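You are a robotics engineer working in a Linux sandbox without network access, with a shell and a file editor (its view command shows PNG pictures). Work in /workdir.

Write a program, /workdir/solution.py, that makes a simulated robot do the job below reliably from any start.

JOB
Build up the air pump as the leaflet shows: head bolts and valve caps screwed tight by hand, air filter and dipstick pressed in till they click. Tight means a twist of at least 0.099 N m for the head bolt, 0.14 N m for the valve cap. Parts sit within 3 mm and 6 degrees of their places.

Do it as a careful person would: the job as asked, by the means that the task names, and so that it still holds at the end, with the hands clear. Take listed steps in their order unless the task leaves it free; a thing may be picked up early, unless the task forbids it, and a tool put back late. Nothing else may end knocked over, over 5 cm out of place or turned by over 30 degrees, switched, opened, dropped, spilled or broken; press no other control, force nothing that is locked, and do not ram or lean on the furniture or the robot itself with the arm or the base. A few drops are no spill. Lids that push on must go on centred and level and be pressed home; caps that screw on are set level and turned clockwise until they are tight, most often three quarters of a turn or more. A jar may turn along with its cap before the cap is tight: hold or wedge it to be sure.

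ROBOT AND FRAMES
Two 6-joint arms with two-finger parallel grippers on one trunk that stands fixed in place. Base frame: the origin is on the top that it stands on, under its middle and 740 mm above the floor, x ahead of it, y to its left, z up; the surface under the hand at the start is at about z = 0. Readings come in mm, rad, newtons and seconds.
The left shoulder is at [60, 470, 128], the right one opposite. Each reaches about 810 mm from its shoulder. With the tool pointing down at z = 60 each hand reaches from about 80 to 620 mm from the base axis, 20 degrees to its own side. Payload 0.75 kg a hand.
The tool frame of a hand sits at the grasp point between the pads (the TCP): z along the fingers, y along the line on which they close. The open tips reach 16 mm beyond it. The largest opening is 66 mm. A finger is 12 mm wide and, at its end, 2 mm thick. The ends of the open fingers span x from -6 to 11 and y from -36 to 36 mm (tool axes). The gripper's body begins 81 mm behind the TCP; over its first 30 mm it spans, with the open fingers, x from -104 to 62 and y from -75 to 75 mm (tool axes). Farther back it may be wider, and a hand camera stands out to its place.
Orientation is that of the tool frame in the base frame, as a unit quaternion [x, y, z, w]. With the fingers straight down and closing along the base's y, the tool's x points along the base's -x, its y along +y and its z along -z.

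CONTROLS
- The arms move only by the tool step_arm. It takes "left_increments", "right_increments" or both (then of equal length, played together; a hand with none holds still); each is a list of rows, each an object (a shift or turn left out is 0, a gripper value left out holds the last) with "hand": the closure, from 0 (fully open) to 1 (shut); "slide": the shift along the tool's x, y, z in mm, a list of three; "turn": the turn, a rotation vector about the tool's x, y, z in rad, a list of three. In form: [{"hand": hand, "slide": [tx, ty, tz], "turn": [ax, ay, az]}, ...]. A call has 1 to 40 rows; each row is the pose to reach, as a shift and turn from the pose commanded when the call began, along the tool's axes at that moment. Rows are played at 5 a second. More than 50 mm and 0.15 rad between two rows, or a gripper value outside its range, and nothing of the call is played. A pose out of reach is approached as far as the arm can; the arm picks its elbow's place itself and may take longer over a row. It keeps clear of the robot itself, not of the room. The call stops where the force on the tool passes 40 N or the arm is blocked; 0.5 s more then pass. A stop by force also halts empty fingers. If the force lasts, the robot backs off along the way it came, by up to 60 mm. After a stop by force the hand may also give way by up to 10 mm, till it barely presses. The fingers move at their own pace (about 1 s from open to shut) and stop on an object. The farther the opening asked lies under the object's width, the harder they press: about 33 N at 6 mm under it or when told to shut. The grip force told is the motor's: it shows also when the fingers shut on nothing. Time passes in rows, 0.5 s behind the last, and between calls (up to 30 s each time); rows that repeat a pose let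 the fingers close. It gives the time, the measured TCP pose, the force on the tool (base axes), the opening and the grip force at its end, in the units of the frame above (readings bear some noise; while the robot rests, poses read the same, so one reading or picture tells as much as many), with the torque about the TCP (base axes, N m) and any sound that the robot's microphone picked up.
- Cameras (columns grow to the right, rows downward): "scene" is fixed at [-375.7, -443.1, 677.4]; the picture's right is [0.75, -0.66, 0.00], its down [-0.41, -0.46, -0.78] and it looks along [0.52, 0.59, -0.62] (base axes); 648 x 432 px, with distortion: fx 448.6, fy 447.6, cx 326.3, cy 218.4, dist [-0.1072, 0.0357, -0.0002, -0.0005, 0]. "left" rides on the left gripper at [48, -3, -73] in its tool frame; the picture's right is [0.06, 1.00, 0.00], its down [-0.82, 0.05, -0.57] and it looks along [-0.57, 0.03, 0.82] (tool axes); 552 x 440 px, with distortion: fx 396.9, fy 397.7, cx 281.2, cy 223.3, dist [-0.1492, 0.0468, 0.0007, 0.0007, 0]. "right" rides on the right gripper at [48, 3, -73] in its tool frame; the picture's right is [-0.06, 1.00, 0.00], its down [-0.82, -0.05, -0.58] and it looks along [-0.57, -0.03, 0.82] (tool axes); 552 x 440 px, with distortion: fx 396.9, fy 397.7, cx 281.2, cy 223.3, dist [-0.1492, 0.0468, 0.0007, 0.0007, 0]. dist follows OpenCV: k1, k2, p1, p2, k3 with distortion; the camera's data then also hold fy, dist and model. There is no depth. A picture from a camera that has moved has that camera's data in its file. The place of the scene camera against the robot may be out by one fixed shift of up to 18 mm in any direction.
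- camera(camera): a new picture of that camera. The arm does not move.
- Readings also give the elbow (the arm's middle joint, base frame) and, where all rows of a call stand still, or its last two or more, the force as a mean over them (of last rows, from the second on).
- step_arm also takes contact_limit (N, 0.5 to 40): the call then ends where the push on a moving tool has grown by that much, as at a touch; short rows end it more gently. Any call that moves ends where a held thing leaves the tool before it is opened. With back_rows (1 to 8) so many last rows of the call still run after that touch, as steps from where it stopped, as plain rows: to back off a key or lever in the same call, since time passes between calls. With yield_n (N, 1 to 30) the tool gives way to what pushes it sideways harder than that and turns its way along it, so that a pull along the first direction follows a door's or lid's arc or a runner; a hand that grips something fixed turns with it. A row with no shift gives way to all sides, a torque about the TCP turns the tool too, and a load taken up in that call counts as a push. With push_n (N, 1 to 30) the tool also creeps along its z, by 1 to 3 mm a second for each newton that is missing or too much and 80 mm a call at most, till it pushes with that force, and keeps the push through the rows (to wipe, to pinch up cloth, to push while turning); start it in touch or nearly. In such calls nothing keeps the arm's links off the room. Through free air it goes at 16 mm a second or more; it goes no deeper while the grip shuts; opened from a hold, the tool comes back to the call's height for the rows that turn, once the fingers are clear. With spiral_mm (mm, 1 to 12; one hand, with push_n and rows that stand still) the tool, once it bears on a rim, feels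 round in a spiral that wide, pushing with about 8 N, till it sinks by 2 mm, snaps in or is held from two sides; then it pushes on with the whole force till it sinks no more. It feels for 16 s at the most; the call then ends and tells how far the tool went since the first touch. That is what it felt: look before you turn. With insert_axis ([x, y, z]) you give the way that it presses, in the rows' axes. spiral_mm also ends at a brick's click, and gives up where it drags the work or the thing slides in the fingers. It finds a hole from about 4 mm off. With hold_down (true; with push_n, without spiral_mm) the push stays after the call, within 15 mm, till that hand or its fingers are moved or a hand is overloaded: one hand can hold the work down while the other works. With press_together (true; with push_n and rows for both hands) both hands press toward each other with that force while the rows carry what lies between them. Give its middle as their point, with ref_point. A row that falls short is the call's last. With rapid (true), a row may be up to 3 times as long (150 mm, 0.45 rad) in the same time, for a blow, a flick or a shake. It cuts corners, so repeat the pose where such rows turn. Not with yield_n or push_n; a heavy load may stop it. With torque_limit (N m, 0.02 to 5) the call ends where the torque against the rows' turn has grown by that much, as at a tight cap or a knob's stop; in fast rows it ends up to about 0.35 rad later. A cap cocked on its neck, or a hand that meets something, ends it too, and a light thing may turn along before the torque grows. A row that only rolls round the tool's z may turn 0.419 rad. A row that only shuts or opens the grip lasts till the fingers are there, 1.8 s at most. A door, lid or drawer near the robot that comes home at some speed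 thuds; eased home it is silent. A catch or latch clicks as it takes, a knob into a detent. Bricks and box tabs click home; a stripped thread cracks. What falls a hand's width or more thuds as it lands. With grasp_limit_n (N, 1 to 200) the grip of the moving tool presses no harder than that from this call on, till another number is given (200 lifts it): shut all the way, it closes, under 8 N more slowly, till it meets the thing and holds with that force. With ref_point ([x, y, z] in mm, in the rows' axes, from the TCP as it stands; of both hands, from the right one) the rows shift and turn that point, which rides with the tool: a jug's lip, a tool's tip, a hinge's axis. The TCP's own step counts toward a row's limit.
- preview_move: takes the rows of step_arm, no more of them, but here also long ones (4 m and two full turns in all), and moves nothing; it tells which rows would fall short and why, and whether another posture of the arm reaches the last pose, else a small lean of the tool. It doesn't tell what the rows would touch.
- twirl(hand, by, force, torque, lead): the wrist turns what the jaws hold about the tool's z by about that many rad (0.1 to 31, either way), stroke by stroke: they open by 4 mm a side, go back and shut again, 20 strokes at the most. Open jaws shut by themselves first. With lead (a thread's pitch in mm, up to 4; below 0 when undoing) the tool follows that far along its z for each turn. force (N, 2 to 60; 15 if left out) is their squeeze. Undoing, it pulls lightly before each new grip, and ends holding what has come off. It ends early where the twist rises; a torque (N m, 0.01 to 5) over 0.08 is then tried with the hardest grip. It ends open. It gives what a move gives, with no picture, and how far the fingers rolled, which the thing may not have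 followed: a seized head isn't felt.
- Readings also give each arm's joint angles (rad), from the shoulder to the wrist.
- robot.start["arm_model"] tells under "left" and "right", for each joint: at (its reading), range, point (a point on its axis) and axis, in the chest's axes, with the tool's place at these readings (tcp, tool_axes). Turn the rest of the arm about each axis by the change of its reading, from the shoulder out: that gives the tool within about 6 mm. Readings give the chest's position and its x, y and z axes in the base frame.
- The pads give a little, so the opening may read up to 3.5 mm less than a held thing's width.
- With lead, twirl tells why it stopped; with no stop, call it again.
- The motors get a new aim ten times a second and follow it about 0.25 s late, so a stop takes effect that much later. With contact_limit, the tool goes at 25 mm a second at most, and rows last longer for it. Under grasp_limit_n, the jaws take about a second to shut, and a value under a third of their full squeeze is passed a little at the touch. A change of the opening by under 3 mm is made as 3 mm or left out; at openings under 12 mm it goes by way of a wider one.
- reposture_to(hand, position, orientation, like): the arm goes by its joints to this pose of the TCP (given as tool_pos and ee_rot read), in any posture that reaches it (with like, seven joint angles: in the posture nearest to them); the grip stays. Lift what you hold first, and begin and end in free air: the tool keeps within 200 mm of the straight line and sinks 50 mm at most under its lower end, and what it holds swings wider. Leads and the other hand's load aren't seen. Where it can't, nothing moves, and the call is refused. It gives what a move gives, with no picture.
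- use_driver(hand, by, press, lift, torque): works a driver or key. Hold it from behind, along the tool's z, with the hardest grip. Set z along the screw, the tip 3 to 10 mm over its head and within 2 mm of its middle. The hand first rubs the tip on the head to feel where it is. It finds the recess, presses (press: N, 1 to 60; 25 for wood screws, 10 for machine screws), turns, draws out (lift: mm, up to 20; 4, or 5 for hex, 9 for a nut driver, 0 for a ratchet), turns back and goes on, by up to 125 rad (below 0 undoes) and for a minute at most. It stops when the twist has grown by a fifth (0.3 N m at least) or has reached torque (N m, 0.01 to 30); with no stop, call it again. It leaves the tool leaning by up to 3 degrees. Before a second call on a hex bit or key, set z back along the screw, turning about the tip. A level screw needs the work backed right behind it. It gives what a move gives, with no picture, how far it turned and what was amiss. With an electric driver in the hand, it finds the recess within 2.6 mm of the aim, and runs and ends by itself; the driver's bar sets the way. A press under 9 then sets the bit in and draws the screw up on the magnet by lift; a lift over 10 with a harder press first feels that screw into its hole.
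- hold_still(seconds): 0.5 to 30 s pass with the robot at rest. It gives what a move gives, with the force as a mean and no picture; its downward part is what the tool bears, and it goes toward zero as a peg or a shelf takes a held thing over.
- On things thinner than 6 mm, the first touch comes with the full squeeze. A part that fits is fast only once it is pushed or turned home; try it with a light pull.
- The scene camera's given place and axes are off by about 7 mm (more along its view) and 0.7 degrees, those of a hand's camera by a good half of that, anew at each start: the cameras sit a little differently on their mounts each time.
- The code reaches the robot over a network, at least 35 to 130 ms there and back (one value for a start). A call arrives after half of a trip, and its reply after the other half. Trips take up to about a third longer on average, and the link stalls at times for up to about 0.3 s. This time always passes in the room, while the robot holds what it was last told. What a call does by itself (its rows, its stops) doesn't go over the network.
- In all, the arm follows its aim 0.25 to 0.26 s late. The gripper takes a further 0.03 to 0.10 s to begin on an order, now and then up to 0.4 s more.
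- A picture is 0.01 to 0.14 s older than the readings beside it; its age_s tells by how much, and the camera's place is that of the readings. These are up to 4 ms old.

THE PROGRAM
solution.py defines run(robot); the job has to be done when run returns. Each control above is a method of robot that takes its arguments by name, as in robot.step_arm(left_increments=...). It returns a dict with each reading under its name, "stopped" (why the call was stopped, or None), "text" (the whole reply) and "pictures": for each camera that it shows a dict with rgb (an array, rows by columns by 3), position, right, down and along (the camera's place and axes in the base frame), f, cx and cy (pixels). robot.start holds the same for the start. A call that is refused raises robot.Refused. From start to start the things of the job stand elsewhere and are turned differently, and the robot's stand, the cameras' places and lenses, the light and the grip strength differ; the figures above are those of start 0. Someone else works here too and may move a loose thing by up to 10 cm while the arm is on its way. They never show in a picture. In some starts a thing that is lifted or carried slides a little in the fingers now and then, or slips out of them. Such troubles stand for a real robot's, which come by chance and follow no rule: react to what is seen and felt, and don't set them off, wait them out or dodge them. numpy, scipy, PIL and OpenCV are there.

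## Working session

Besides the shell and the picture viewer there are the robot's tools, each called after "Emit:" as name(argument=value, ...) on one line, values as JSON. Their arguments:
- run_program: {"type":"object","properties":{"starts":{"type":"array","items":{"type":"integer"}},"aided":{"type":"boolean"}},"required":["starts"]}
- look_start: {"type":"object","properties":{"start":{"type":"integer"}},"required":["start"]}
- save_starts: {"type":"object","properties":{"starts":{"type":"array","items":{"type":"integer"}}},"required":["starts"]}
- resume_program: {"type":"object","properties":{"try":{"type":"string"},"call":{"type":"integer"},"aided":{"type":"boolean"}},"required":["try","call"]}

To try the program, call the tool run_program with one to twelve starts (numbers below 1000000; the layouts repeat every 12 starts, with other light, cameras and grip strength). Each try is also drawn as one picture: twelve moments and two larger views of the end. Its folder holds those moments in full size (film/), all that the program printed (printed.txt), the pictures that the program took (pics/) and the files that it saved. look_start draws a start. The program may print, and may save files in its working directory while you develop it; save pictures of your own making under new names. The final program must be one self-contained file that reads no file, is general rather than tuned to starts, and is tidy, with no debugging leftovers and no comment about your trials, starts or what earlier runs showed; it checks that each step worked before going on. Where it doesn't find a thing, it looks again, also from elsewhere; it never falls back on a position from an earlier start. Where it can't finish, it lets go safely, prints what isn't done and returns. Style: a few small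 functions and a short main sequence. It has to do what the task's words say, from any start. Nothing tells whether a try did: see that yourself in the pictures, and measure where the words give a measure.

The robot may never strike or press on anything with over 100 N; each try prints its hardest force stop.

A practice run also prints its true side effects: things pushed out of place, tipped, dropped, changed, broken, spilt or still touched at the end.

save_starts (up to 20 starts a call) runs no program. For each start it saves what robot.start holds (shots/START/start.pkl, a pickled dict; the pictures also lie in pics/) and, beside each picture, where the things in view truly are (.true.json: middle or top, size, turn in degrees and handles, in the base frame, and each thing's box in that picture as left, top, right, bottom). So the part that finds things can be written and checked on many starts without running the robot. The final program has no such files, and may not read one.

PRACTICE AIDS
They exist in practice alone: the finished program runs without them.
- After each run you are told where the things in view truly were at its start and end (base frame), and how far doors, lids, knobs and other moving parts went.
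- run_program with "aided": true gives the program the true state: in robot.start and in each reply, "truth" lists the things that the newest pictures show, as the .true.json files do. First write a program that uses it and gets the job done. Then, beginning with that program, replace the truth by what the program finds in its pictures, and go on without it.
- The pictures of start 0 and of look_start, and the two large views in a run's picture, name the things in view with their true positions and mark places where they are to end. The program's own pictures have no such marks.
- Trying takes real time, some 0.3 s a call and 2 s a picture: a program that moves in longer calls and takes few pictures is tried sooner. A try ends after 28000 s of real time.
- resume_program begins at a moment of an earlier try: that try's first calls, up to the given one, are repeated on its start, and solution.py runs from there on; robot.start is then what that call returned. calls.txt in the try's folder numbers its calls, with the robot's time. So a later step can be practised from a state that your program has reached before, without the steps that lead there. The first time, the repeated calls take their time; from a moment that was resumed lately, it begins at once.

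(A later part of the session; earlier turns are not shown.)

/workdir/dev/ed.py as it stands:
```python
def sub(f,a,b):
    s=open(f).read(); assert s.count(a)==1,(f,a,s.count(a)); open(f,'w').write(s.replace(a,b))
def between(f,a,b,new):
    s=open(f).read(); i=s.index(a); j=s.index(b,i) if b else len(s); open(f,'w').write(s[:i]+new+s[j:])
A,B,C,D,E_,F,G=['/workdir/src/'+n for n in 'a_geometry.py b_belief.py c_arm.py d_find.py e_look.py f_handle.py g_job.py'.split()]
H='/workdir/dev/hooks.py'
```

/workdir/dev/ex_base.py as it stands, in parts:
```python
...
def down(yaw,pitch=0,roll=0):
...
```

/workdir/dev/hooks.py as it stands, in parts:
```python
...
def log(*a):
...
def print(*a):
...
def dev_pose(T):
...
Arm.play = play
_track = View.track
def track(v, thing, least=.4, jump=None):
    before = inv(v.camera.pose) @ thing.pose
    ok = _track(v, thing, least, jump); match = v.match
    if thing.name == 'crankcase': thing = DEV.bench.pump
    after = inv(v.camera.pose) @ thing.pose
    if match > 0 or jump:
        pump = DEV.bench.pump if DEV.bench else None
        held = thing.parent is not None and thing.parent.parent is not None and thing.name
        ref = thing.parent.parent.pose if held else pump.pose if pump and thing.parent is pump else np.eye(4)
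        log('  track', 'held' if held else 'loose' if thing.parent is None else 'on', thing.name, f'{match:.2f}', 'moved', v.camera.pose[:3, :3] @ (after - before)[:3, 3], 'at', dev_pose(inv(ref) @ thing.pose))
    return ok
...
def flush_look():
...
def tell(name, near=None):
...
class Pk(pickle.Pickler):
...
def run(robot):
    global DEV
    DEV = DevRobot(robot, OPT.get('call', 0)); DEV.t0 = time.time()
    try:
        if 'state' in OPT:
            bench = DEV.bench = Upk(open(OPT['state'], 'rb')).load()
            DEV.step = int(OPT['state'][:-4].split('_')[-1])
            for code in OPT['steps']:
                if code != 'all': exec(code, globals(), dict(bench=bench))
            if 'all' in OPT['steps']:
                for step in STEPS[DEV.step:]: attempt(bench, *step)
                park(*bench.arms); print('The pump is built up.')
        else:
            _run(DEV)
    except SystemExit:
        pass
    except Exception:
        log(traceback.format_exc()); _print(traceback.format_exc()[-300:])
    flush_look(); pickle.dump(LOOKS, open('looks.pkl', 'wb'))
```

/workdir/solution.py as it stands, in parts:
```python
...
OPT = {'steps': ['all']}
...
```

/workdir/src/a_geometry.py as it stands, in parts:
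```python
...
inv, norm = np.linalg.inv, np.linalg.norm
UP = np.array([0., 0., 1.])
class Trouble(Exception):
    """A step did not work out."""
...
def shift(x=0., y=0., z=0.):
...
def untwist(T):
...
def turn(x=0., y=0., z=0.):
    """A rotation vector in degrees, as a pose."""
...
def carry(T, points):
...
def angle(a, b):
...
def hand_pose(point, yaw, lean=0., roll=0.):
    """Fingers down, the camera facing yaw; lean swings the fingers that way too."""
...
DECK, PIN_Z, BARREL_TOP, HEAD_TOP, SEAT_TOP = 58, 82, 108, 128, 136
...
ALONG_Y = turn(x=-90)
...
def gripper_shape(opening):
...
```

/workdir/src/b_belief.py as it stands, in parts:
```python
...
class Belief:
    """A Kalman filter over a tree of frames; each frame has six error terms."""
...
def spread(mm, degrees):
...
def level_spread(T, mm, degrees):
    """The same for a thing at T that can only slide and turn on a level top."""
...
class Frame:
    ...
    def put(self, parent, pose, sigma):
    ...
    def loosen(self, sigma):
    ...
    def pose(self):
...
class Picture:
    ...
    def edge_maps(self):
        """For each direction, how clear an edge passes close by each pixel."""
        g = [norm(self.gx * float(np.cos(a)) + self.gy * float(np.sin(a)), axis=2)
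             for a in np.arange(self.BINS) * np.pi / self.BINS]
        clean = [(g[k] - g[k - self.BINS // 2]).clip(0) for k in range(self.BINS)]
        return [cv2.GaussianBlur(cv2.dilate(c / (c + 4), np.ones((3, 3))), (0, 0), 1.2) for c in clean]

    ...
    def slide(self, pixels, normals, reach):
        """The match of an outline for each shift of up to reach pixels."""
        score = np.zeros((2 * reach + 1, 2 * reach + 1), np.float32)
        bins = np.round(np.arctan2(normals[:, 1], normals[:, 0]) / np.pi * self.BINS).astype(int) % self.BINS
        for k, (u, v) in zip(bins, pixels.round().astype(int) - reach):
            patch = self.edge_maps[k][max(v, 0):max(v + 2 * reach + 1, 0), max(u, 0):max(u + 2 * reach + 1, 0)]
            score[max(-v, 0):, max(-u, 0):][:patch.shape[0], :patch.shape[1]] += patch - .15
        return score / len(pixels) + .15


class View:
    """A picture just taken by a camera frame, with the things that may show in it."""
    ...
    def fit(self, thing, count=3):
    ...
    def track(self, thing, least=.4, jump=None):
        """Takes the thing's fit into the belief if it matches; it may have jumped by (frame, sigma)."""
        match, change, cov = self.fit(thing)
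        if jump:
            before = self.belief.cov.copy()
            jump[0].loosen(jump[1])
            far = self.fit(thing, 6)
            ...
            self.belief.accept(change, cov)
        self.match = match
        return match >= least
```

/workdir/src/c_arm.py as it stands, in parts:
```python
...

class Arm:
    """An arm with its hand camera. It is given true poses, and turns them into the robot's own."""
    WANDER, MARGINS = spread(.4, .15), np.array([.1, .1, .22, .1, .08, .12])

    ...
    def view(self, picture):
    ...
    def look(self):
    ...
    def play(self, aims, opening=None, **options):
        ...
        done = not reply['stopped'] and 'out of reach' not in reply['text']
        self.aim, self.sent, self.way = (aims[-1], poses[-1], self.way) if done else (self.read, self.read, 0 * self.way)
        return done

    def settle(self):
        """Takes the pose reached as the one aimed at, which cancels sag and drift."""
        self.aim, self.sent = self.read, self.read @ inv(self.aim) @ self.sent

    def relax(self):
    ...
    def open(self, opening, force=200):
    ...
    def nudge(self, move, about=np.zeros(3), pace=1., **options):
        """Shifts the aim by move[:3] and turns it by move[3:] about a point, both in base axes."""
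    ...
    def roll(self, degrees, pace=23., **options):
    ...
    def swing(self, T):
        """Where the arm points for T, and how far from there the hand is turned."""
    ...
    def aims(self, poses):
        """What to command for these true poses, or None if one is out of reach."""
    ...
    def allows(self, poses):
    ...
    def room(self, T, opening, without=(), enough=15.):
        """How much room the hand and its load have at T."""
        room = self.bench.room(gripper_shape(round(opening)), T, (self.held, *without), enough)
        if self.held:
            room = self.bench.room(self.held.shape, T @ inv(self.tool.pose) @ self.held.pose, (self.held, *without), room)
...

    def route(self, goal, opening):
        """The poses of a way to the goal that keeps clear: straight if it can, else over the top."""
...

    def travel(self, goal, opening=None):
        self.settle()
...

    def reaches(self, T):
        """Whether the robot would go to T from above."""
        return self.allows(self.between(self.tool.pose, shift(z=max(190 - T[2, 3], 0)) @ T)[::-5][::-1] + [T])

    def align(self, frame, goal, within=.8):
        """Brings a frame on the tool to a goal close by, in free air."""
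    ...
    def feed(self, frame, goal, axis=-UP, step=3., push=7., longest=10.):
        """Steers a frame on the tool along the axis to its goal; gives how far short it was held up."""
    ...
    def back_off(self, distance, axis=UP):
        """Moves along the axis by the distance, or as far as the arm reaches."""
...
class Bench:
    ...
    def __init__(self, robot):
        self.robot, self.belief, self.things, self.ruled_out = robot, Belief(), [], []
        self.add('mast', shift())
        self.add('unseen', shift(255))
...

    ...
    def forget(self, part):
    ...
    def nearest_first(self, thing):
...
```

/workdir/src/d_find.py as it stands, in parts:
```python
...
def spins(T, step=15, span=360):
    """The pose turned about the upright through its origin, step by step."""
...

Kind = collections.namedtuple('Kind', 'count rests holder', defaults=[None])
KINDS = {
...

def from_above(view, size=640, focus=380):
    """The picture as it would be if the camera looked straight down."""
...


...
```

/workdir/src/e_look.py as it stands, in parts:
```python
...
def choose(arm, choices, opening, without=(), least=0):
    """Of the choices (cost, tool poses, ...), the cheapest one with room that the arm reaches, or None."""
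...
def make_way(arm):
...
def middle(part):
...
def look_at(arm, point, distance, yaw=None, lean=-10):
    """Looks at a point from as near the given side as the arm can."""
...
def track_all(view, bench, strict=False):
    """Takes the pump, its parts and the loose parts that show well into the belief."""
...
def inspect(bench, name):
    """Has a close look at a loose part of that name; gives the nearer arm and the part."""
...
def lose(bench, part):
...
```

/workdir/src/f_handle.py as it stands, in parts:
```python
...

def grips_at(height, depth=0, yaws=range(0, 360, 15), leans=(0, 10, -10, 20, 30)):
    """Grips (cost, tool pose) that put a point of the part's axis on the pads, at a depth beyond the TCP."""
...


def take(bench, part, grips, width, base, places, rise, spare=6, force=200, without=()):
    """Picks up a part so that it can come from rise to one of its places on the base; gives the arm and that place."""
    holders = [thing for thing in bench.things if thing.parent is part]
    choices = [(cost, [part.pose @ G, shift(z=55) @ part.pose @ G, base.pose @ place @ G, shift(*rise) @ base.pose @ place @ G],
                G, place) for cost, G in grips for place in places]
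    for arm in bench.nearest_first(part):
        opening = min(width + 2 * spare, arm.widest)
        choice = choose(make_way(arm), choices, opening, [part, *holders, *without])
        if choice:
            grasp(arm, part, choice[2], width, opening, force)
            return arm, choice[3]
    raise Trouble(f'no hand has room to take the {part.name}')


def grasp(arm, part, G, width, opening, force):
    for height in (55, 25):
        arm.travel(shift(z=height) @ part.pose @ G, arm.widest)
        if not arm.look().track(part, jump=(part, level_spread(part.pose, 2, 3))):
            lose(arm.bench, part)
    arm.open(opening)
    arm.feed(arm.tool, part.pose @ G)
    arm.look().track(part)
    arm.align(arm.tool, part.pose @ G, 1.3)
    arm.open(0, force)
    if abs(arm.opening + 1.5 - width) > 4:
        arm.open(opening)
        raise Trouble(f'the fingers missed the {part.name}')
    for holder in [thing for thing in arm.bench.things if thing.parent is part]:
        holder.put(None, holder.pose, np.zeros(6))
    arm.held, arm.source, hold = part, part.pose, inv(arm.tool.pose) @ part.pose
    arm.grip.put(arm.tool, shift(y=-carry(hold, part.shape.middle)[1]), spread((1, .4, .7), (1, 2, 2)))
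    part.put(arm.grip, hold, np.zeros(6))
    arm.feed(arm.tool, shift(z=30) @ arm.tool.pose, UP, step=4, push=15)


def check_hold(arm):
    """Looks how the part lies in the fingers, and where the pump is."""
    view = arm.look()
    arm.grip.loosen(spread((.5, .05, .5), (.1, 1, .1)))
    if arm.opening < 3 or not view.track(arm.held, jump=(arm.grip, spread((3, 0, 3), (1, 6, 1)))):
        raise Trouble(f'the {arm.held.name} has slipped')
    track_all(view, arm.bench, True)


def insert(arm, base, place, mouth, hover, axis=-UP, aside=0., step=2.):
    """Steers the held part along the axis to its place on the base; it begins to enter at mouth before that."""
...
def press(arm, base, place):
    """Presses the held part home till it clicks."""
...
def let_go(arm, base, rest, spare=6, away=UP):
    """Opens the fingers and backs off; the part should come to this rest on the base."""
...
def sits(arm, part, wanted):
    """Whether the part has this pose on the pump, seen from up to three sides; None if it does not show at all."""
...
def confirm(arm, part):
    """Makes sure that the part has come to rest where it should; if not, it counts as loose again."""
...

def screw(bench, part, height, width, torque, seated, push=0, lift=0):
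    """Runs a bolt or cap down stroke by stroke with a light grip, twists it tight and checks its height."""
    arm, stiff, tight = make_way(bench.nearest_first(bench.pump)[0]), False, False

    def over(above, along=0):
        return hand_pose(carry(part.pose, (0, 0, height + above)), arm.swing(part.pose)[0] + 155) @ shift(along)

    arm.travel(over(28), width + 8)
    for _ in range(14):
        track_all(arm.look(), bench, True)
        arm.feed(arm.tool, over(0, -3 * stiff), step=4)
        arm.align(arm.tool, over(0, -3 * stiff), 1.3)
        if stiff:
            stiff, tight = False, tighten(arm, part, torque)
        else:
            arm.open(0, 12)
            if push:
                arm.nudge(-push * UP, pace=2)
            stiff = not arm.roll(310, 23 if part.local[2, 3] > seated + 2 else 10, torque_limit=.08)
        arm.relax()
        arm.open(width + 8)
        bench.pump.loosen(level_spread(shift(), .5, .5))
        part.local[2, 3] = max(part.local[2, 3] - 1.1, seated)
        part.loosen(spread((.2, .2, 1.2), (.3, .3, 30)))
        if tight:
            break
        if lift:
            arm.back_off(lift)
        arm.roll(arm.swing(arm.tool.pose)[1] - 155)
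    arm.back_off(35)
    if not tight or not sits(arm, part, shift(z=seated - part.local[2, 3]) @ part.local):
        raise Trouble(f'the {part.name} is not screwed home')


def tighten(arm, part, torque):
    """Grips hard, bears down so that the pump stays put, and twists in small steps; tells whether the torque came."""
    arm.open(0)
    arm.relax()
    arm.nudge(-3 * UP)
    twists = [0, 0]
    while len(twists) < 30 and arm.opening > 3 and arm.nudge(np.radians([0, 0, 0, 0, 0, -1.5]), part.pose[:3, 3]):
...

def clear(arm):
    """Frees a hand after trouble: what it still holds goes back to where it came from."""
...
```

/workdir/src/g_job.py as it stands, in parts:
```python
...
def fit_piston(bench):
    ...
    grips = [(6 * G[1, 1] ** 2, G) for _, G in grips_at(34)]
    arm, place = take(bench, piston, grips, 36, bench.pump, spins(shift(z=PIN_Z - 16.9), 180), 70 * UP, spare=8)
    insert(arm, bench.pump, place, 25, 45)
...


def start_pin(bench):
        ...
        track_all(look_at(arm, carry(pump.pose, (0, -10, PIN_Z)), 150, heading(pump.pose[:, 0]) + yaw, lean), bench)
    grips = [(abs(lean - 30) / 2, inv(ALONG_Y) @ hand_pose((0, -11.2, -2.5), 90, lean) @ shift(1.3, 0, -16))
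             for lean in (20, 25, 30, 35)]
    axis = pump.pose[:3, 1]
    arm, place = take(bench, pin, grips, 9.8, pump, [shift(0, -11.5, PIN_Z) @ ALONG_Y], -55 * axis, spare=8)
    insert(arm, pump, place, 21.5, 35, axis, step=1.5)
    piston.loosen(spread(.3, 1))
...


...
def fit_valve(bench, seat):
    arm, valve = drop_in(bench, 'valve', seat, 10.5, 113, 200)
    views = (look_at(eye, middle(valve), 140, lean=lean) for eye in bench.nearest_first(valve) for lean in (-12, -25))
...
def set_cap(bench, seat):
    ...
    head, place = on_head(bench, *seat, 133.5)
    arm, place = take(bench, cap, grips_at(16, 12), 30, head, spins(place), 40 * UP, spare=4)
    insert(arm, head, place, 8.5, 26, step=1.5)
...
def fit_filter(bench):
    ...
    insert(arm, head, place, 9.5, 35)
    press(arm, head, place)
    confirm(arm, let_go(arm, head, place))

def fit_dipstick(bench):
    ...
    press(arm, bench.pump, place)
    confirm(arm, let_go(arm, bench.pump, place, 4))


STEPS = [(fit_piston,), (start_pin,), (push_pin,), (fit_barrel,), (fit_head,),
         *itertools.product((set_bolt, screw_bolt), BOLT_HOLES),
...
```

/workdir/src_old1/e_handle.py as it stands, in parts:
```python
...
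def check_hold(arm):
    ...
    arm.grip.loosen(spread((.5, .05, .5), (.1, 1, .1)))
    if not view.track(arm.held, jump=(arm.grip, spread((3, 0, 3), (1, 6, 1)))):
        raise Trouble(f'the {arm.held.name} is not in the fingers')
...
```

View /workdir/v/s.png

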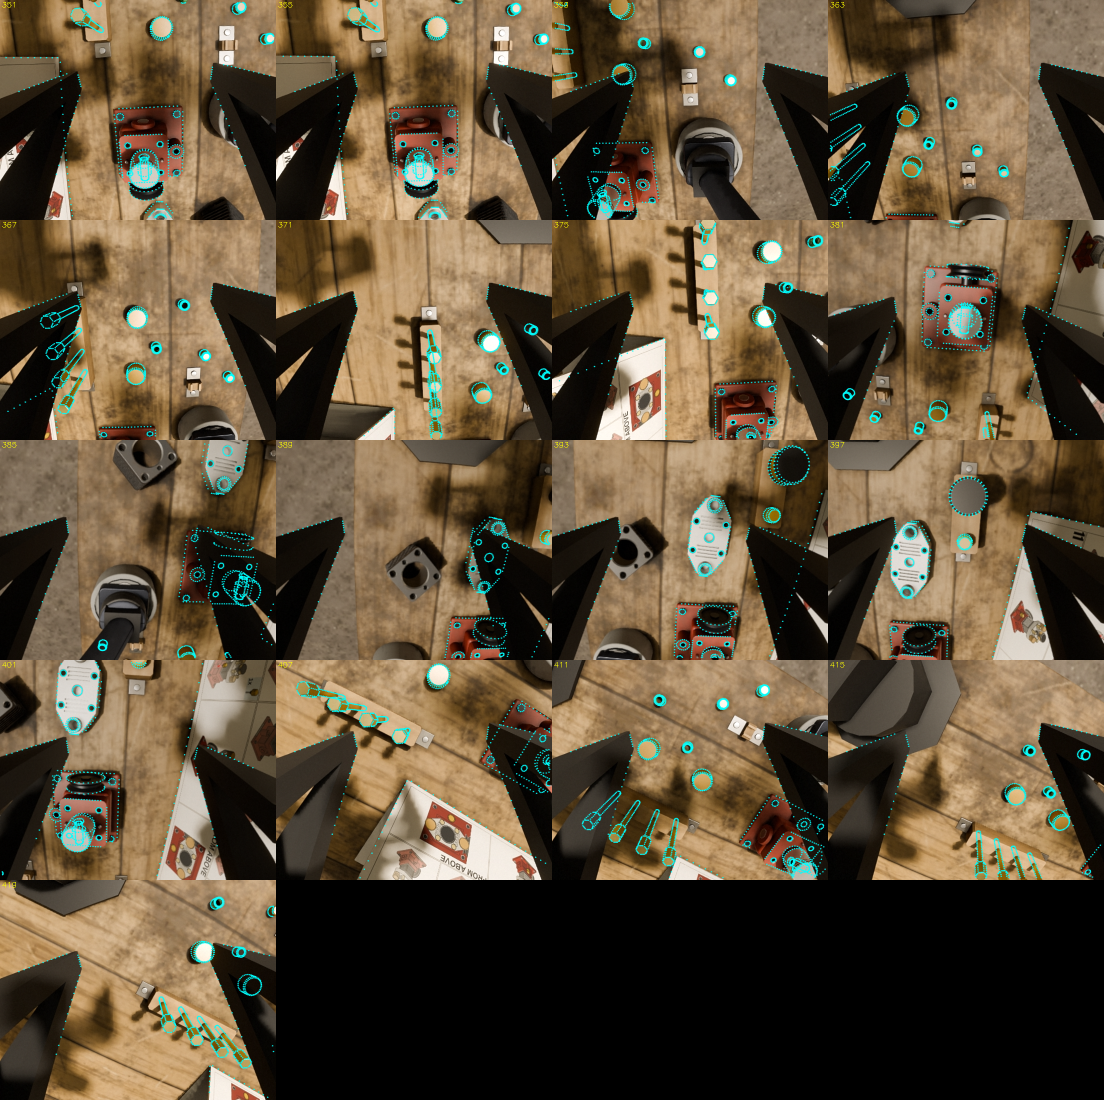

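```bash
cd /workdir; cp -r src src_old3; cat > /tmp/e1.py <<'E'
exec(open('/workdir/dev/ed.py').read())
# 1 memory
sub(B,"        return [cv2.GaussianBlur(cv2.dilate(c / (c + 4), np.ones((3, 3))), (0, 0), 1.2) for c in clean]",
"        return [cv2.GaussianBlur(cv2.dilate(np.uint8(255 * c / (c + 4)), np.ones((3, 3))), (0, 0), 1.2) for c in clean]")
sub(B,'"""For each direction, how clear an edge passes close by each pixel."""','"""For each direction, how clear an edge passes close by each pixel (0 to 255)."""')
sub(B,"score = np.zeros((2 * reach + 1, 2 * reach + 1), np.float32)","score = np.zeros((2 * reach + 1, 2 * reach + 1), np.int32)")
sub(B,"+= patch - .15\n        return score / len(pixels) + .15","+= patch - np.int16([38])\n        return np.float32(score / len(pixels) + 38) / 255")
sub(B,"""        self.match = match
""","")
sub(H,"    ok = _track(v, thing, least, jump); match = v.match\n","    v.ms = []; ok = _track(v, thing, least, jump); match = v.ms[-1] if v.ms[-1] > v.ms[0] + .05 else v.ms[0]\n")
sub(H,"_track = View.track\n","_fit = View.fit\ndef fit(v, *a):\n    r = _fit(v, *a); v.__dict__.setdefault('ms', []).append(r[0]); return r\nView.fit = fit\n_track = View.track\n")
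# 8 notice slips at once
sub(C,"""        self.aim, self.sent, self.way = (aims[-1], poses[-1], self.way) if done else (self.read, self.read, 0 * self.way)
        return done""","""        self.aim, self.sent, self.way = (aims[-1], poses[-1], self.way) if done else (self.read, self.read, 0 * self.way)
        if self.held and ('left the tool' in reply['text'] or self.opening < 3):
            part, self.held = self.held, None
            self.bench.dropped.append((part.name, part.pose))
            self.bench.forget(part)
            raise Trouble(f'the {part.name} has slipped out')
        return done""")
sub(C,"        self.robot, self.belief, self.things, self.ruled_out = robot, Belief(), [], []\n",
"        self.robot, self.belief, self.things = robot, Belief(), []\n        self.ruled_out, self.dropped, self.tried = [], [], []\n")
# 3 reach margins
sub(C,'''        """Whether the robot would go to T from above."""
        return self.allows(self.between(self.tool.pose, shift(z=max(190 - T[2, 3], 0)) @ T)[::-5][::-1] + [T])''',
'''        """Whether the robot would go to T from above, and a little nearer to its shoulder and trunk as well."""
        way = self.between(self.tool.pose, shift(z=max(190 - T[2, 3], 0)) @ T)[::-5][::-1]
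        return self.allows(way + [shift(*toward(T, place, 7)) @ T for place in (self.joints.points[0], np.zeros(3))] + [T])''')
sub(C,'''class Arm:
''','''def toward(T, point, length):
    """A level step of that length from the pose toward the point."""
    way = (point - T[:3, 3]) * (1, 1, 0)
    return length * way / norm(way)


class Arm:
''')
# 4 route
between(C,"    def route(self, goal, opening):","    def travel(",'''    def ways(self, start, goal):
        """Stops between two poses: none, then over the top, also round the shoulder or clear of the trunk."""
        yield []
        for clear, height, detour in itertools.product((0, 80), (110, 160, 210, 260, 300), (0, .5)):
            a, b = (shift(*toward(T, np.array([-70, 0, 0]), -clear * (norm(T[:2, 3]) < 200))) @
                    shift(z=max(height - T[2, 3], 0)) @ T for T in (start, goal))
            line = self.between(a, b)
            half = line[len(line) // 2]
            yield [a, shift(detour * (150 - half[0, 3])) @ half, b] if detour else [a, b]

    def route(self, goal, opening):
        """The poses of the first way to the goal that keeps clear, or else of the best one."""
        start, opening, best = self.tool.pose, max(opening, self.opening), (-8, None)
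        ends = [(self.room(T, opening), T[:3, 3]) for T in (start, goal)]
        for way in self.ways(start, goal):
            stops = [start, *way, goal]
            poses = [T for a, b in zip(stops, stops[1:]) if not np.allclose(a, b) for T in self.between(a, b)] or [goal]
            slack = min(self.room(T, opening) - min(13, *(room - 2 + norm(T[:3, 3] - end) / 8 for room, end in ends))
                        for T in poses[1::2] + [goal])
            if slack > best[0] and self.allows(poses):
                best = slack, poses
                if slack >= 0:
                    break
        if best[1] is None:
            raise Trouble(f'the {self.side} hand finds no clear way')
        return best[1]

''')
sub(C,'''        room = self.bench.room(gripper_shape(round(opening)), T, (self.held, *without), enough)
''','''        hand = gripper_shape(round(opening))
        room = min(enough, carry(T, hand.cloud[hand.cloud[:, 2] < -15])[:, 2].min())
        room = self.bench.room(hand, T, (self.held, *without), room)
''')
sub(C,'"""How much room the hand and its load have at T."""','"""How much room the hand and its load have at T, from the things and from the top."""')
# 5 screwing
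between(F,"def screw(bench","def clear(arm)",'''def screw(bench, part, height, width, torque, seated, push=0, lift=0):
    """Runs a bolt or cap down stroke by stroke with a light grip, twists it tight and checks its height."""
    arm, stiff, reached = make_way(bench.nearest_first(bench.pump)[0]), part.local[2, 3] < seated + .5, 0

    def over(above, along=0):
        return hand_pose(carry(part.pose, (0, 0, height + above)), arm.swing(part.pose)[0] + 155) @ shift(along)

    arm.travel(over(28), width + 8)
    for _ in range(14):
        track_all(arm.look(), bench, True)
        arm.feed(arm.tool, over(0, -3 * stiff), step=4)
        arm.align(arm.tool, over(0, -3 * stiff), 1.3)
        if stiff:
            reached = tighten(arm, part, torque)
            stiff = reached > .1
        else:
            arm.open(0, 12)
            if push:
                arm.nudge(-push * UP, pace=2)
            stiff = not arm.roll(310, 23 if part.local[2, 3] > seated + 2 else 10, torque_limit=.08)
        gripped = arm.opening > 3
        arm.relax()
        arm.open(width + 8)
        bench.pump.loosen(level_spread(shift(), .5, .5))
        part.local[2, 3] = max(part.local[2, 3] - 1.1, seated)
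        part.loosen(spread((.2, .2, 1.2), (.3, .3, 30)))
        if reached > torque or not gripped:
            break
        if lift:
            arm.back_off(lift)
        arm.roll(arm.swing(arm.tool.pose)[1] - 155)
    arm.back_off(35)
    if reached <= torque or not sits(arm, part, shift(z=seated - part.local[2, 3]) @ part.local):
        raise Trouble(f'the {part.name} is not screwed home')


def tighten(arm, part, torque):
    """Grips hard, bears down so that the pump stays put, and twists in small steps; gives the torque reached."""
    arm.open(0)
    arm.relax()
    arm.nudge(-3 * UP)
    twists, most = [0, 0], 0
    while most <= torque and len(twists) < 46 and arm.opening > 3:
        if not arm.nudge(np.radians([0, 0, 0, 0, 0, -1.5]), part.pose[:3, 3]):
            break
        twists.append(-arm.moment @ arm.read[:3, 2])
        most = max(most, np.mean(twists[-3:]))
    return most


''')
# 2,3 grasp
between(F,"def take(bench","def check_hold",'''def take(bench, part, grips, width, base, places, rise, spare=6, force=200, without=()):
    """Picks up a part so that it can come from rise to one of its places on the base; gives the arm and that place."""
    holders = [thing for thing in bench.things if thing.parent is part]
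    choices = []
    for cost, G in grips:
        T = part.pose @ G
        cost += 10 * sum(norm(untwist(inv(T) @ other) / spread(20, 25)) < 1 for other in bench.tried)
        choices += [(cost, [T, shift(z=55) @ T, base.pose @ place @ G, shift(*rise) @ base.pose @ place @ G], G, place)
                    for place in places]
    for arm in bench.nearest_first(part):
        opening = min(width + 2 * spare, arm.widest)
        choice = choose(make_way(arm), choices, opening, [part, *holders, *without])
        if choice:
            bench.tried.append(choice[1][0])
            grasp(arm, part, choice[2], width, opening, force)
            return arm, choice[3]
    raise Trouble(f'no hand has room to take the {part.name}')


def grasp(arm, part, G, width, opening, force):
    for height in (55, 25):
        arm.travel(shift(z=height) @ part.pose @ G, arm.widest)
        if not arm.look().track(part, jump=(part, level_spread(part.pose, 2, 3))):
            lose(arm.bench, part)
    arm.open(opening)
    if arm.feed(arm.tool, part.pose @ G) > 4:
        raise Trouble(f'the fingers do not get to the {part.name}')
    for back in (0, 2, 4):
        arm.look().track(part)
        arm.align(arm.tool, part.pose @ G @ shift(back), 1.3)
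        arm.open(0, force)
        if abs(arm.opening + 1.5 - width) < 4:
            break
        arm.open(opening)
    else:
        raise Trouble(f'the fingers missed the {part.name}')
    for holder in [thing for thing in arm.bench.things if thing.parent is part]:
        holder.put(None, holder.pose, np.zeros(6))
    arm.held, arm.source, hold = part, part.pose, inv(arm.tool.pose) @ part.pose
    arm.grip.put(arm.tool, shift(y=-carry(hold, part.shape.middle)[1]), spread((1, .4, .7), (1, 2, 2)))
    part.put(arm.grip, hold, np.zeros(6))
    arm.feed(arm.tool, shift(z=30) @ arm.tool.pose, UP, step=4, push=15)


''')
sub(F,"    if arm.opening < 3 or not view.track(arm.held,","    if not view.track(arm.held,")
sub(F,"leans=(0, 10, -10, 20, 30)","leans=(0, 10, -10, 20, -20, 30)")
sub(G,"hand_pose((0, -11.2, -2.5), 90, lean)","hand_pose((0, -9.5, -3), 90, lean)")
sub(G,"[shift(0, -11.5, PIN_Z) @ ALONG_Y]","[shift(0, -12.5, PIN_Z) @ ALONG_Y]")
sub(G,"insert(arm, pump, place, 21.5, 35","insert(arm, pump, place, 20.5, 35")
sub(G,"70 * UP, spare=8)","70 * UP, spare=8, force=18)")
sub(G,"'valve', seat, 10.5, 113, 200)","'valve', seat, 10.5, 113, 14)")
sub(G,"40 * UP, spare=4)","40 * UP, spare=4, force=14)")
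sub(G,"""    press(arm, head, place)
    confirm(arm, let_go(arm, head, place))""","""    press(arm, head, place)
    let_go(arm, head, place)""")
sub(G,"    confirm(arm, let_go(arm, bench.pump, place, 4))\n\n\nSTEPS","    let_go(arm, bench.pump, place, 4)\n\n\nSTEPS")
E
python3 /tmp/e1.py && python3 dev/build.py all; cat dev/sheet.py; ls runs/030_start0/state* | sed 's/.*state_//' | sort -t_ -k2 -n | tr '\n' ' '
```

```text
{'steps': ['all']} 1652
import sys,cv2,numpy as np,os
def sheet(files,out,cols=3,scale=1.0,label=True):
    ims=[]
    for f in files:
        im=cv2.imread(f) if isinstance(f,str) else f.copy()
        im=cv2.resize(im,None,fx=scale,fy=scale,interpolation=cv2.INTER_CUBIC if scale>1 else cv2.INTER_AREA)
        if label and isinstance(f,str): cv2.putText(im,os.path.basename(f)[:-4],(4,14),0,0.5,(0,255,255),1)
        ims.append(im)
    H=max(i.shape[0] for i in ims); W=max(i.shape[1] for i in ims)
    rows=(len(ims)+cols-1)//cols
    S=np.zeros((rows*H,cols*W,3),np.uint8)
    for k,im in enumerate(ims):
        S[k//cols*H:k//cols*H+im.shape[0],k%cols*W:k%cols*W+im.shape[1]]=im
    cv2.imwrite(out,S)
if __name__=='__main__':
    sheet(sys.argv[4:],sys.argv[1],int(sys.argv[2]),float(sys.argv[3]))
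70_0.pkl 204_1.pkl 283_2.pkl 303_3.pkl 387_4.pkl 448_5.pkl 531_6.pkl 611_7.pkl 693_8.pkl 772_9.pkl 869_10.pkl 956_11.pkl 1036_12.pkl 1120_13.pkl 1182_14.pkl 1336_15.pkl 1428_16.pkl 1487_17.pkl 1556_18.pkl 1617_19.pkl 1685_20.pkl 1754_21.pkl 1828_22.pkl 
```

```bash
cd /workdir; cat > /tmp/e2.py <<'E'
exec(open('/workdir/dev/ed.py').read())
between(D,"Kind = collections","def from_above",'''def tilt(T):
    return angle(T[:3, 2], UP)


def on_top(shape, T):
    """The pose moved so that the shape rests on the bench's top, with its middle over the origin."""
    lowest = carry(T, np.vstack([shape.cloud, shape.edges[:, :3]]))[:, 2].min()
    return shift(*-carry(T, shape.middle)[:2], -lowest) @ T


# How a part is laid out, and how it is taken once it has fallen: across its width at the height of its waist,
# so far from the fingertips, from these sides.
Kind = collections.namedtuple('Kind', 'count rests holder width waist reach sides', defaults=[range(0, 360, 30)])
KINDS = {
    'barrel': Kind(1, spins(shift(), 10, 90), None, 58, 25, 14, range(0, 360, 90)),
    'head': Kind(1, spins(shift(), 6, 180), None, 58, 11, 7, (90, 270)),
    'piston': Kind(1, [shift()], None, 36, 17, 13),
    'air filter': Kind(1, [shift(z=20)], 'rack', 43, 48, 7),
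    'valve cap': Kind(2, [shift()], None, 30, 11, 7),
    'valve spring': Kind(2, [shift()], None, 15, 7.5, 3),
    'head bolt': Kind(4, spins(shift(z=5), 20, 60), 'rack', 14, 90, 2.5),
    'piston pin': Kind(1, spins(shift(z=20.8) @ ALONG_Y, 15, 180), 'cradle', 10, 0, 2),
    'dipstick': Kind(1, [shift(z=4)], 'rack', 20, 33, 5),
    'valve': Kind(2, [shift()], None, 15, 7, 3),
}


''')
between(F,"def take(bench","def grasp(",'''def take(bench, part, grips, width, base, places, rise, spare=6, force=200, without=()):
    """Picks up a part so that it can come from rise to one of its places on the base; gives the arm and that place."""
    choices = [(cost, [base.pose @ place @ G, shift(*rise) @ base.pose @ place @ G], G, place)
               for cost, G in grips if is_handy(part.pose @ G) for place in places]
    return pick_up(bench, part, choices, width, spare, force, without)


def is_handy(T):
    """Whether a tool pose comes from above, with the fingertips side by side."""
    return tilt(T) > 124 and abs(T[2, 1]) < .25


def pick_up(bench, part, choices, width, spare, force, without=()):
    """Picks up a part by the best of the choices (cost, later tool poses, grip, place)."""
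    def with_grasp(cost, poses, G, place):
        T = part.pose @ G
        cost += 10 * sum(norm(untwist(inv(T) @ other) / spread(20, 25)) < 1 for other in bench.tried)
        return cost, [T, before(T, 55), *poses], G, place

    holders, choices = [thing for thing in bench.things if thing.parent is part], [with_grasp(*c) for c in choices]
    for arm in bench.nearest_first(part):
        opening = min(width + 2 * spare, arm.widest)
        choice = choose(make_way(arm), choices, opening, [part, *holders, *without])
        if choice:
            bench.tried.append(choice[1][0])
            grasp(arm, part, choice[2], width, opening, force)
            return arm, choice[3]
    raise Trouble(f'no hand has room to take the {part.name}')


def before(T, distance):
    return shift(z=distance) @ T


''')
between(F,"def clear(arm)",None,'''def set_down(arm, place):
    """Puts the held part on the bench."""
    part = arm.held
    arm.travel(shift(z=30) @ place @ inv(part.pose) @ arm.tool.pose)
    check_hold(arm)
    arm.align(part, shift(z=15) @ place)
    arm.feed(part, shift(z=-2) @ place, push=5)
    arm.held = None
    part.put(None, place, level_spread(place, 3, 5))
    arm.relax()
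    arm.open(arm.opening + 12)
    arm.back_off(45)


def turn_over(bench, part, wanted=0):
    """Moves a part to a free spot, and turns it up to a quarter turn nearer to standing upright."""
    kind, choices = KINDS[part.name], []
    spots = [max((shift(x, y * sign) for x in range(30, 181, 30) for y in range(120, 301, 30)),
                 key=lambda T: bench.room(part.shape, T, [part], 120)) for sign in (-1, 1)]
    for yaw, pitch, lean in itertools.product(kind.sides, (0, 90, -90, 180), range(-40, 51, 10)):
        rest = on_top(part.shape, turn(y=pitch) @ turn(z=-yaw))
        G = inv(rest) @ hand_pose(carry(rest, (0, 0, kind.waist)), 0, lean) @ shift(-3.5, 0, kind.reach - 16)
        if is_handy(part.pose @ G):
            choices += [(abs(abs(pitch) - wanted), [place @ G, shift(z=45) @ place @ G], G, place)
                        for spot in spots for place in (T @ rest for T in spins(spot, 30))]
    set_down(*pick_up(bench, part, choices, kind.width, 6, 200 if kind.width > 40 else 14))


def clear(arm):
    """Frees a hand after trouble: what it still holds goes back to where it came from."""
    arm.relax()
    if arm.held:
        arm.feed(arm.tool, shift(z=40) @ arm.tool.pose, UP, step=4, push=15)
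        set_down(arm, arm.source)
    elif arm.room(arm.tool.pose, arm.widest) < 15:
        arm.back_off(45)
''')
sub(H,"            DEV.step = int(OPT['state'][:-4].split('_')[-1])\n","            DEV.step = int(OPT['state'][:-4].split('_')[-1]); bench.__dict__.setdefault('dropped', []); bench.__dict__.setdefault('tried', [])\n")
E
python3 /tmp/e2.py
cat > dev/extra.py <<'E'

def photos(bench, part):
    arm = bench.nearest_first(part)[0]
    for yaw, lean, d in ((0, -25, 150), (90, 0, 150), (-90, 0, 150)):
        v = look_at(arm, middle(part), d, arm.swing(part.pose)[0] + yaw, lean)
        v.track(part, .3, jump=(part, level_spread(part.pose, 8, 8)))
    log('PHOTO', part.name, dev_pose(part.pose), f'tilt {tilt(part.pose):.0f}'); tell(part.name, middle(part)[:2])
def flip(bench, name, tilts=(90, 180, 90, 0)):
    try:
        arm, part = inspect(bench, name)
        for t in tilts:
            turn_over(bench, part, t); photos(bench, part)
    except (Trouble, DEV.Refused) as e:
        print('flip', name, e)
        for arm in bench.arms: clear(arm)
E
python3 dev/build.py from=030_start0:70 "flip(bench,'valve')" "flip(bench,'valve cap')" "flip(bench,'piston')" "flip(bench,'valve spring',(90,0))"; sed -n 1,5p runs/030_start0/calls.txt | cut -c1-200; ls runs/030_start0 | head
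```

```text
{'steps': ["flip(bench,'valve')", "flip(bench,'valve cap')", "flip(bench,'piston')", "flip(bench,'valve spring',(90,0))"], 'state': '/workdir/runs/030_start0/state_70_0.pkl', 'call': 70} 1714
1 0.7 s preview_move
2 5.1 s step_arm
3 5.2 s preview_move
4 7.6 s step_arm
5 7.7 s camera
calls.txt
film
film.png
log.txt
looks.pkl
pics
printed.txt
solution.py
state_1036_12.pkl
state_1120_13.pkl
```

Emit:
resume_program(try="030_start0", call=70, aided=true)

```text
start 0: the program ran to its end; ended at 91 s after 0 calls; force stops 0; side effects: none; picture: runs/033_start0/film.png
truly, at the start (base frame, mm): piston middle [0.0, 104.0, 17.0], turned -96.0 degrees; piston pin middle [25.0, -100.0, 21.0], turned 1.0 degrees; cylinder barrel middle [24.0, 270.0, 28.0], turned -77.0 degrees; cylinder head middle [148.0, 226.0, 14.0], turned -98.0 degrees; brass valve middle [27.0, -173.0, 7.0], turned -67.0 degrees; valve spring middle [75.0, -56.0, 8.0], turned -68.0 degrees; brass valve middle [103.0, -141.0, 7.0], turned -115.0 degrees; valve spring middle [48.0, -248.0, 8.0], turned -115.0 degrees; head bolt middle [210.0, -131.0, 57.0], turned -90.0 degrees; head bolt middle [210.0, -167.0, 57.0], turned -90.0 degrees; head bolt middle [210.0, -203.0, 57.0], turned -90.0 degrees; head bolt middle [210.0, -239.0, 57.0], turned -90.0 degrees; valve cap middle [244.0, -33.0, 11.0], turned -55.0 degrees; valve cap middle [120.0, -198.0, 11.0], turned -68.0 degrees; air filter middle [220.0, 336.0, 50.0], turned -90.0 degrees; dipstick middle [220.0, 274.0, 26.0], turned -90.0 degrees
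truly, at the end (base frame, mm): piston middle [0.0, 104.0, 17.0], turned -96.0 degrees; piston pin middle [25.0, -100.0, 21.0], turned 1.0 degrees; cylinder barrel middle [24.0, 270.0, 28.0], turned -77.0 degrees; cylinder head middle [148.0, 226.0, 14.0], turned -98.0 degrees; brass valve middle [27.0, -173.0, 7.0], turned -67.0 degrees; valve spring middle [75.0, -56.0, 8.0], turned -68.0 degrees; brass valve middle [103.0, -141.0, 7.0], turned -115.0 degrees; valve spring middle [48.0, -248.0, 8.0], turned -115.0 degrees; head bolt middle [210.0, -131.0, 57.0], turned -90.0 degrees; head bolt middle [210.0, -167.0, 57.0], turned -90.0 degrees; head bolt middle [210.0, -203.0, 57.0], turned -90.0 degrees; head bolt middle [210.0, -239.0, 57.0], turned -90.0 degrees; valve cap middle [244.0, -33.0, 11.0], turned -55.0 degrees; valve cap middle [120.0, -198.0, 11.0], turned -68.0 degrees; air filter middle [220.0, 336.0, 50.0], turned -90.0 degrees; dipstick middle [220.0, 274.0, 26.0], turned -90.0 degrees
^^^^^^^^^^^^^^
  File "<string>", line 1, in <module>
  File "solution.py", line 1709, in flip
    arm, part = inspect(bench, name)
                ~~~~~~~^^^^^^^^^^^^^
  File "solution.py", line 1120, in inspect
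    part = next(part for part in bench.all(name) if part.parent is None)
StopIteration
```

```bash
cd /workdir; python3 dev/build.py from=030_start0:70 "find_parts(bench)" "flip(bench,'valve')" "flip(bench,'valve cap')" "flip(bench,'piston')" "flip(bench,'valve spring',(90,0))"
```

```text
{'steps': ['find_parts(bench)', "flip(bench,'valve')", "flip(bench,'valve cap')", "flip(bench,'piston')", "flip(bench,'valve spring',(90,0))"], 'state': '/workdir/runs/030_start0/state_70_0.pkl', 'call': 70} 1714
```

Emit:
resume_program(try="030_start0", call=70, aided=true)

```text
start 0: the program ran to its end; ended at 654 s after 418 calls; force stops 0; side effects: none; picture: runs/034_start0/film.png
truly, at the start (base frame, mm): piston middle [0.0, 104.0, 17.0], turned -96.0 degrees; piston pin middle [25.0, -100.0, 21.0], turned 1.0 degrees; cylinder barrel middle [24.0, 270.0, 28.0], turned -77.0 degrees; cylinder head middle [148.0, 226.0, 14.0], turned -98.0 degrees; brass valve middle [27.0, -173.0, 7.0], turned -67.0 degrees; valve spring middle [75.0, -56.0, 8.0], turned -68.0 degrees; brass valve middle [103.0, -141.0, 7.0], turned -115.0 degrees; valve spring middle [48.0, -248.0, 8.0], turned -115.0 degrees; head bolt middle [210.0, -131.0, 57.0], turned -90.0 degrees; head bolt middle [210.0, -167.0, 57.0], turned -90.0 degrees; head bolt middle [210.0, -203.0, 57.0], turned -90.0 degrees; head bolt middle [210.0, -239.0, 57.0], turned -90.0 degrees; valve cap middle [244.0, -33.0, 11.0], turned -55.0 degrees; valve cap middle [120.0, -198.0, 11.0], turned -68.0 degrees; air filter middle [220.0, 336.0, 50.0], turned -90.0 degrees; dipstick middle [220.0, 274.0, 26.0], turned -90.0 degrees
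truly, at the end (base frame, mm): piston middle [28.0, 116.0, 18.0], turned 180.0 degrees; piston pin middle [25.0, -100.0, 21.0], turned 1.0 degrees; cylinder barrel middle [24.0, 270.0, 28.0], turned -77.0 degrees; cylinder head middle [148.0, 226.0, 14.0], turned -98.0 degrees; brass valve middle [27.0, -173.0, 7.0], turned -67.0 degrees; valve spring middle [75.0, -56.0, 8.0], turned -68.0 degrees; brass valve middle [103.0, -141.0, 7.0], turned -115.0 degrees; valve spring middle [48.0, -248.0, 8.0], turned -115.0 degrees; head bolt middle [210.0, -131.0, 57.0], turned -90.0 degrees; head bolt middle [210.0, -167.0, 57.0], turned -90.0 degrees; head bolt middle [210.0, -203.0, 57.0], turned -90.0 degrees; head bolt middle [210.0, -239.0, 57.0], turned -90.0 degrees; valve cap middle [118.0, -298.0, 11.0], turned -54.0 degrees; valve cap middle [120.0, -198.0, 11.0], turned -68.0 degrees; air filter middle [220.0, 336.0, 50.0], turned -90.0 degrees; dipstick middle [220.0, 274.0, 26.0], turned -90.0 degrees
[140] flip valve the valve is not where it was
[223] flip valve cap the valve cap is not where it was
[486] flip valve spring the valve spring is not where it was
```

```bash
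cd /workdir; r=$(ls -td runs/* | head -1); echo $r; grep "PRINT\|PHOTO\|TRUTH\|CHOICE\|TEXT\|Error" $r/log.txt | cut -c1-200
```

```text
runs/034_start0
[136] CHOICE right ['13.3/-84/50', '15.0/-84/50', '15.0/76/40', '15.0/76/40']
[140] PRINT flip valve the valve is not where it was
[153] CHOICE right ['15.0/23/0', '15.0/23/0', '15.0/19/0', '15.0/19/0']
[208] PHOTO valve cap [ 119.99 -299.74   -1.97] r[-0.00 -0.00  0.00] tilt 0
[208] TRUTH valve cap [([118.0, -298.0, 11.0], -54.0, 0, [0.0, 22.0])]
[220] CHOICE right ['13.2/-132/50', '15.0/-132/50', '15.0/77/40', '15.0/77/40']
[223] PRINT flip valve cap the valve cap is not where it was
[236] CHOICE left ['15.0/-115/40', '15.0/-115/40', '15.0/35/50', '15.0/35/50']
[294] PHOTO piston [ 37.66 102.95  18.51] r[-83.20  81.35 108.48] tilt 92
[294] TRUTH piston [([30.0, 118.0, 18.0], 30.0, 90, [-7.0, 43.0])]
[298] CHOICE left ['15.0/35/2', '15.0/35/2', '15.0/35/0', '15.0/35/0']
[354] PHOTO piston [ 37.21 103.41  14.20] r[-75.36  77.71 113.47] tilt 85
[354] TRUTH piston [([29.0, 119.0, 18.0], 30.0, 90, [-7.0, 43.0])]
[358] CHOICE left ['15.0/-146/5', '15.0/-146/5', '15.0/35/0', '15.0/35/0']
[414] PHOTO piston [ 20.99 134.12  17.87] r[ 64.60  63.84 -24.07] tilt 90
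[414] TRUTH piston [([30.0, 118.0, 18.0], -151.0, 90, [-7.0, 43.0])]
[418] CHOICE left ['15.0/34/30', '15.0/34/30', '15.0/5/30', '15.0/5/30']
[472] PHOTO piston [ 28.19 134.40  19.20] r[ 81.12  46.31 -47.18] tilt 90
[472] TRUTH piston [([28.0, 116.0, 18.0], 180.0, 90, [-7.0, 43.0])]
[483] CHOICE right ['15.0/33/50', '15.0/33/50', '15.0/76/40', '15.0/76/40']
[486] PRINT flip valve spring the valve spring is not where it was
```

```bash
cd /workdir; cat > /tmp/e3.py <<'E'
exec(open('/workdir/dev/ed.py').read())
sub(F,'''def before(T, distance):
    return shift(z=distance) @ T
''','''def before(T, distance):
    """A tool pose on the way to T; the last 25 mm of that way are straight down."""
    return shift(z=25) @ T @ shift(z=25 - distance)
''')
sub(F,"arm.travel(shift(z=height) @ part.pose @ G, arm.widest)","arm.travel(before(part.pose @ G, distance), arm.widest)")
sub(F,"    for height in (55, 25):","    for distance in (55, 25):")
sub(F,'''def is_handy(T):
    """Whether a tool pose comes from above, with the fingertips side by side."""
    return tilt(T) > 124 and abs(T[2, 1]) < .25
''','''def is_handy(T):
    """Whether a tool pose comes from above, with the fingertips more or less side by side."""
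    return tilt(T) > 124 and abs(T[2, 1]) < .45
''')
sub(C,'''        room = min(enough, carry(T, hand.cloud[hand.cloud[:, 2] < -15])[:, 2].min())
''','''        heights = carry(T, hand.cloud)[:, 2]
        room = min(enough, heights[hand.cloud[:, 2] < -15].min(), 8 * (heights.min() + 1))
''')
sub(F,"def check_hold(arm):","def check_hold(arm, strict=True):")
sub(F,"    track_all(view, arm.bench, True)\n\n\ndef insert","    track_all(view, arm.bench, strict)\n\n\ndef insert")
sub(F,"    check_hold(arm)\n    arm.align(part, shift(z=15)","    check_hold(arm, False)\n    arm.align(part, shift(z=15)")
between(F,"def turn_over","def clear(arm)",'''def free_spots(bench, part):
    """The roomiest places on either side of the bench."""
    for sign in (-1, 1):
        spots = sorted((shift(x, y * sign) for x in range(20, 181, 20) for y in range(100, 321, 20)),
                       key=lambda T: -bench.room(part.shape, T, [part], 100))
        for _ in range(3):
            if spots and bench.room(part.shape, spots[0], [part], 100) > 25:
                yield spots[0]
                spots = [T for T in spots if norm(T - spots[0]) > 70]


def turn_over(bench, part, wanted=0):
    """Moves a part to a free spot, and turns it up to a quarter turn nearer to standing upright."""
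    kind, choices = KINDS[part.name], []
    spots = [T for spot in free_spots(bench, part) for T in spins(spot, 30)]
    for yaw, pitch, lean in itertools.product(kind.sides, (0, 90, -90, 180), (-40, -20, 0, 25, 50)):
        rest = on_top(part.shape, turn(y=pitch) @ turn(z=-yaw))

        def grip(facing, lean):
            return hand_pose(carry(rest, (0, 0, kind.waist)), facing, lean) @ shift(-3.5, 0, kind.reach - 16)

        G, poses = inv(rest) @ grip(0, lean), [grip(0, lean), shift(z=45) @ grip(0, lean)]
        if abs(pitch) == 90:
            poses += [grip(90 - pitch + 180 * (wanted > 90), -40), grip(90 + pitch + 180 * (wanted > 90), 35)]
        if is_handy(part.pose @ G):
            choices += [(abs(abs(pitch) - wanted), [spot @ T for T in poses], G, spot @ rest) for spot in spots]
    set_down(*pick_up(bench, part, choices, kind.width, 6, 200 if kind.width > 40 else 14))


''')
E
python3 /tmp/e3.py; cat > dev/extra.py <<'E'

def photos(bench, part):
    arm = bench.nearest_first(part)[0]
    for yaw, lean, d in ((0, -25, 150), (90, 0, 150), (-90, 0, 150)):
        v = look_at(arm, middle(part), d, arm.swing(part.pose)[0] + yaw, lean)
        v.track(part, .3, jump=(part, level_spread(part.pose, 8, 8)))
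    log('PHOTO', part.name, dev_pose(part.pose), f'tilt {tilt(part.pose):.0f}'); tell(part.name, middle(part)[:2])
def save(bench):
    flush_look(); Pk(open(f'state_{DEV.n}_{DEV.step}.pkl', 'wb')).dump(bench); log('SAVED')
def flip(bench, name, tilts=(90, 180, 90, 0)):
    try:
        arm, part = inspect(bench, name)
        for t in tilts:
            for k in range(3):
                t0 = time.process_time(); turn_over(bench, part, t); log('PRINT cpu', time.process_time() - t0)
                if abs(tilt(part.pose) - t) < 20: break
                look_at(bench.nearest_first(part)[0], middle(part), 190).track(part, .3, jump=(part, level_spread(part.pose, 8, 8)))
            photos(bench, part); save(bench)
    except (Trouble, DEV.Refused) as e:
        print('flip', name, e)
        for arm in bench.arms: clear(arm)
E
python3 dev/build.py from=030_start0:70 "find_parts(bench)" "flip(bench,'valve')" "flip(bench,'valve cap')" "flip(bench,'piston')" "flip(bench,'valve spring',(90,0))"
```

```text
{'steps': ['find_parts(bench)', "flip(bench,'valve')", "flip(bench,'valve cap')", "flip(bench,'piston')", "flip(bench,'valve spring',(90,0))"], 'state': '/workdir/runs/030_start0/state_70_0.pkl', 'call': 70} 1737
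```

Emit:
resume_program(try="030_start0", call=70, aided=true)

```text
start 0: the program ran to its end; ended at 1094 s after 797 calls; force stops 8, the hardest at 47 N; side effects: ac spring0 is still touched; ac cap0 is still touched; picture: runs/035_start0/film.png
truly, at the start (base frame, mm): piston middle [0.0, 104.0, 17.0], turned -96.0 degrees; piston pin middle [25.0, -100.0, 21.0], turned 1.0 degrees; cylinder barrel middle [24.0, 270.0, 28.0], turned -77.0 degrees; cylinder head middle [148.0, 226.0, 14.0], turned -98.0 degrees; brass valve middle [27.0, -173.0, 7.0], turned -67.0 degrees; valve spring middle [75.0, -56.0, 8.0], turned -68.0 degrees; brass valve middle [103.0, -141.0, 7.0], turned -115.0 degrees; valve spring middle [48.0, -248.0, 8.0], turned -115.0 degrees; head bolt middle [210.0, -131.0, 57.0], turned -90.0 degrees; head bolt middle [210.0, -167.0, 57.0], turned -90.0 degrees; head bolt middle [210.0, -203.0, 57.0], turned -90.0 degrees; head bolt middle [210.0, -239.0, 57.0], turned -90.0 degrees; valve cap middle [244.0, -33.0, 11.0], turned -55.0 degrees; valve cap middle [120.0, -198.0, 11.0], turned -68.0 degrees; air filter middle [220.0, 336.0, 50.0], turned -90.0 degrees; dipstick middle [220.0, 274.0, 26.0], turned -90.0 degrees
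truly, at the end (base frame, mm): piston middle [16.0, 114.0, 17.0], turned -60.0 degrees; piston pin middle [25.0, -100.0, 21.0], turned 1.0 degrees; cylinder barrel middle [24.0, 270.0, 28.0], turned -77.0 degrees; cylinder head middle [148.0, 226.0, 14.0], turned -98.0 degrees; brass valve middle [27.0, -173.0, 7.0], turned -67.0 degrees; valve spring middle [116.0, -307.0, 34.0], turned -150.0 degrees; brass valve middle [17.0, -319.0, 8.0], turned 59.0 degrees; valve spring middle [48.0, -248.0, 8.0], turned -115.0 degrees; head bolt middle [210.0, -203.0, 57.0], turned -90.0 degrees; head bolt middle [210.0, -239.0, 57.0], turned -90.0 degrees; valve cap middle [123.0, -302.0, 14.0], turned 35.0 degrees; valve cap middle [120.0, -198.0, 11.0], turned -68.0 degrees; air filter middle [220.0, 336.0, 50.0], turned -90.0 degrees; dipstick middle [220.0, 274.0, 26.0], turned -90.0 degrees; crankcase middle [147.0, 51.0, 46.0], turned -90.0 degrees; silicone spray can middle [543.0, 495.0, 100.0], turned -84.0 degrees
[198] flip valve the right hand was stopped on its way
[379] flip valve cap the valve cap is not where it was
[865] flip valve spring the fingers missed the valve spring
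```

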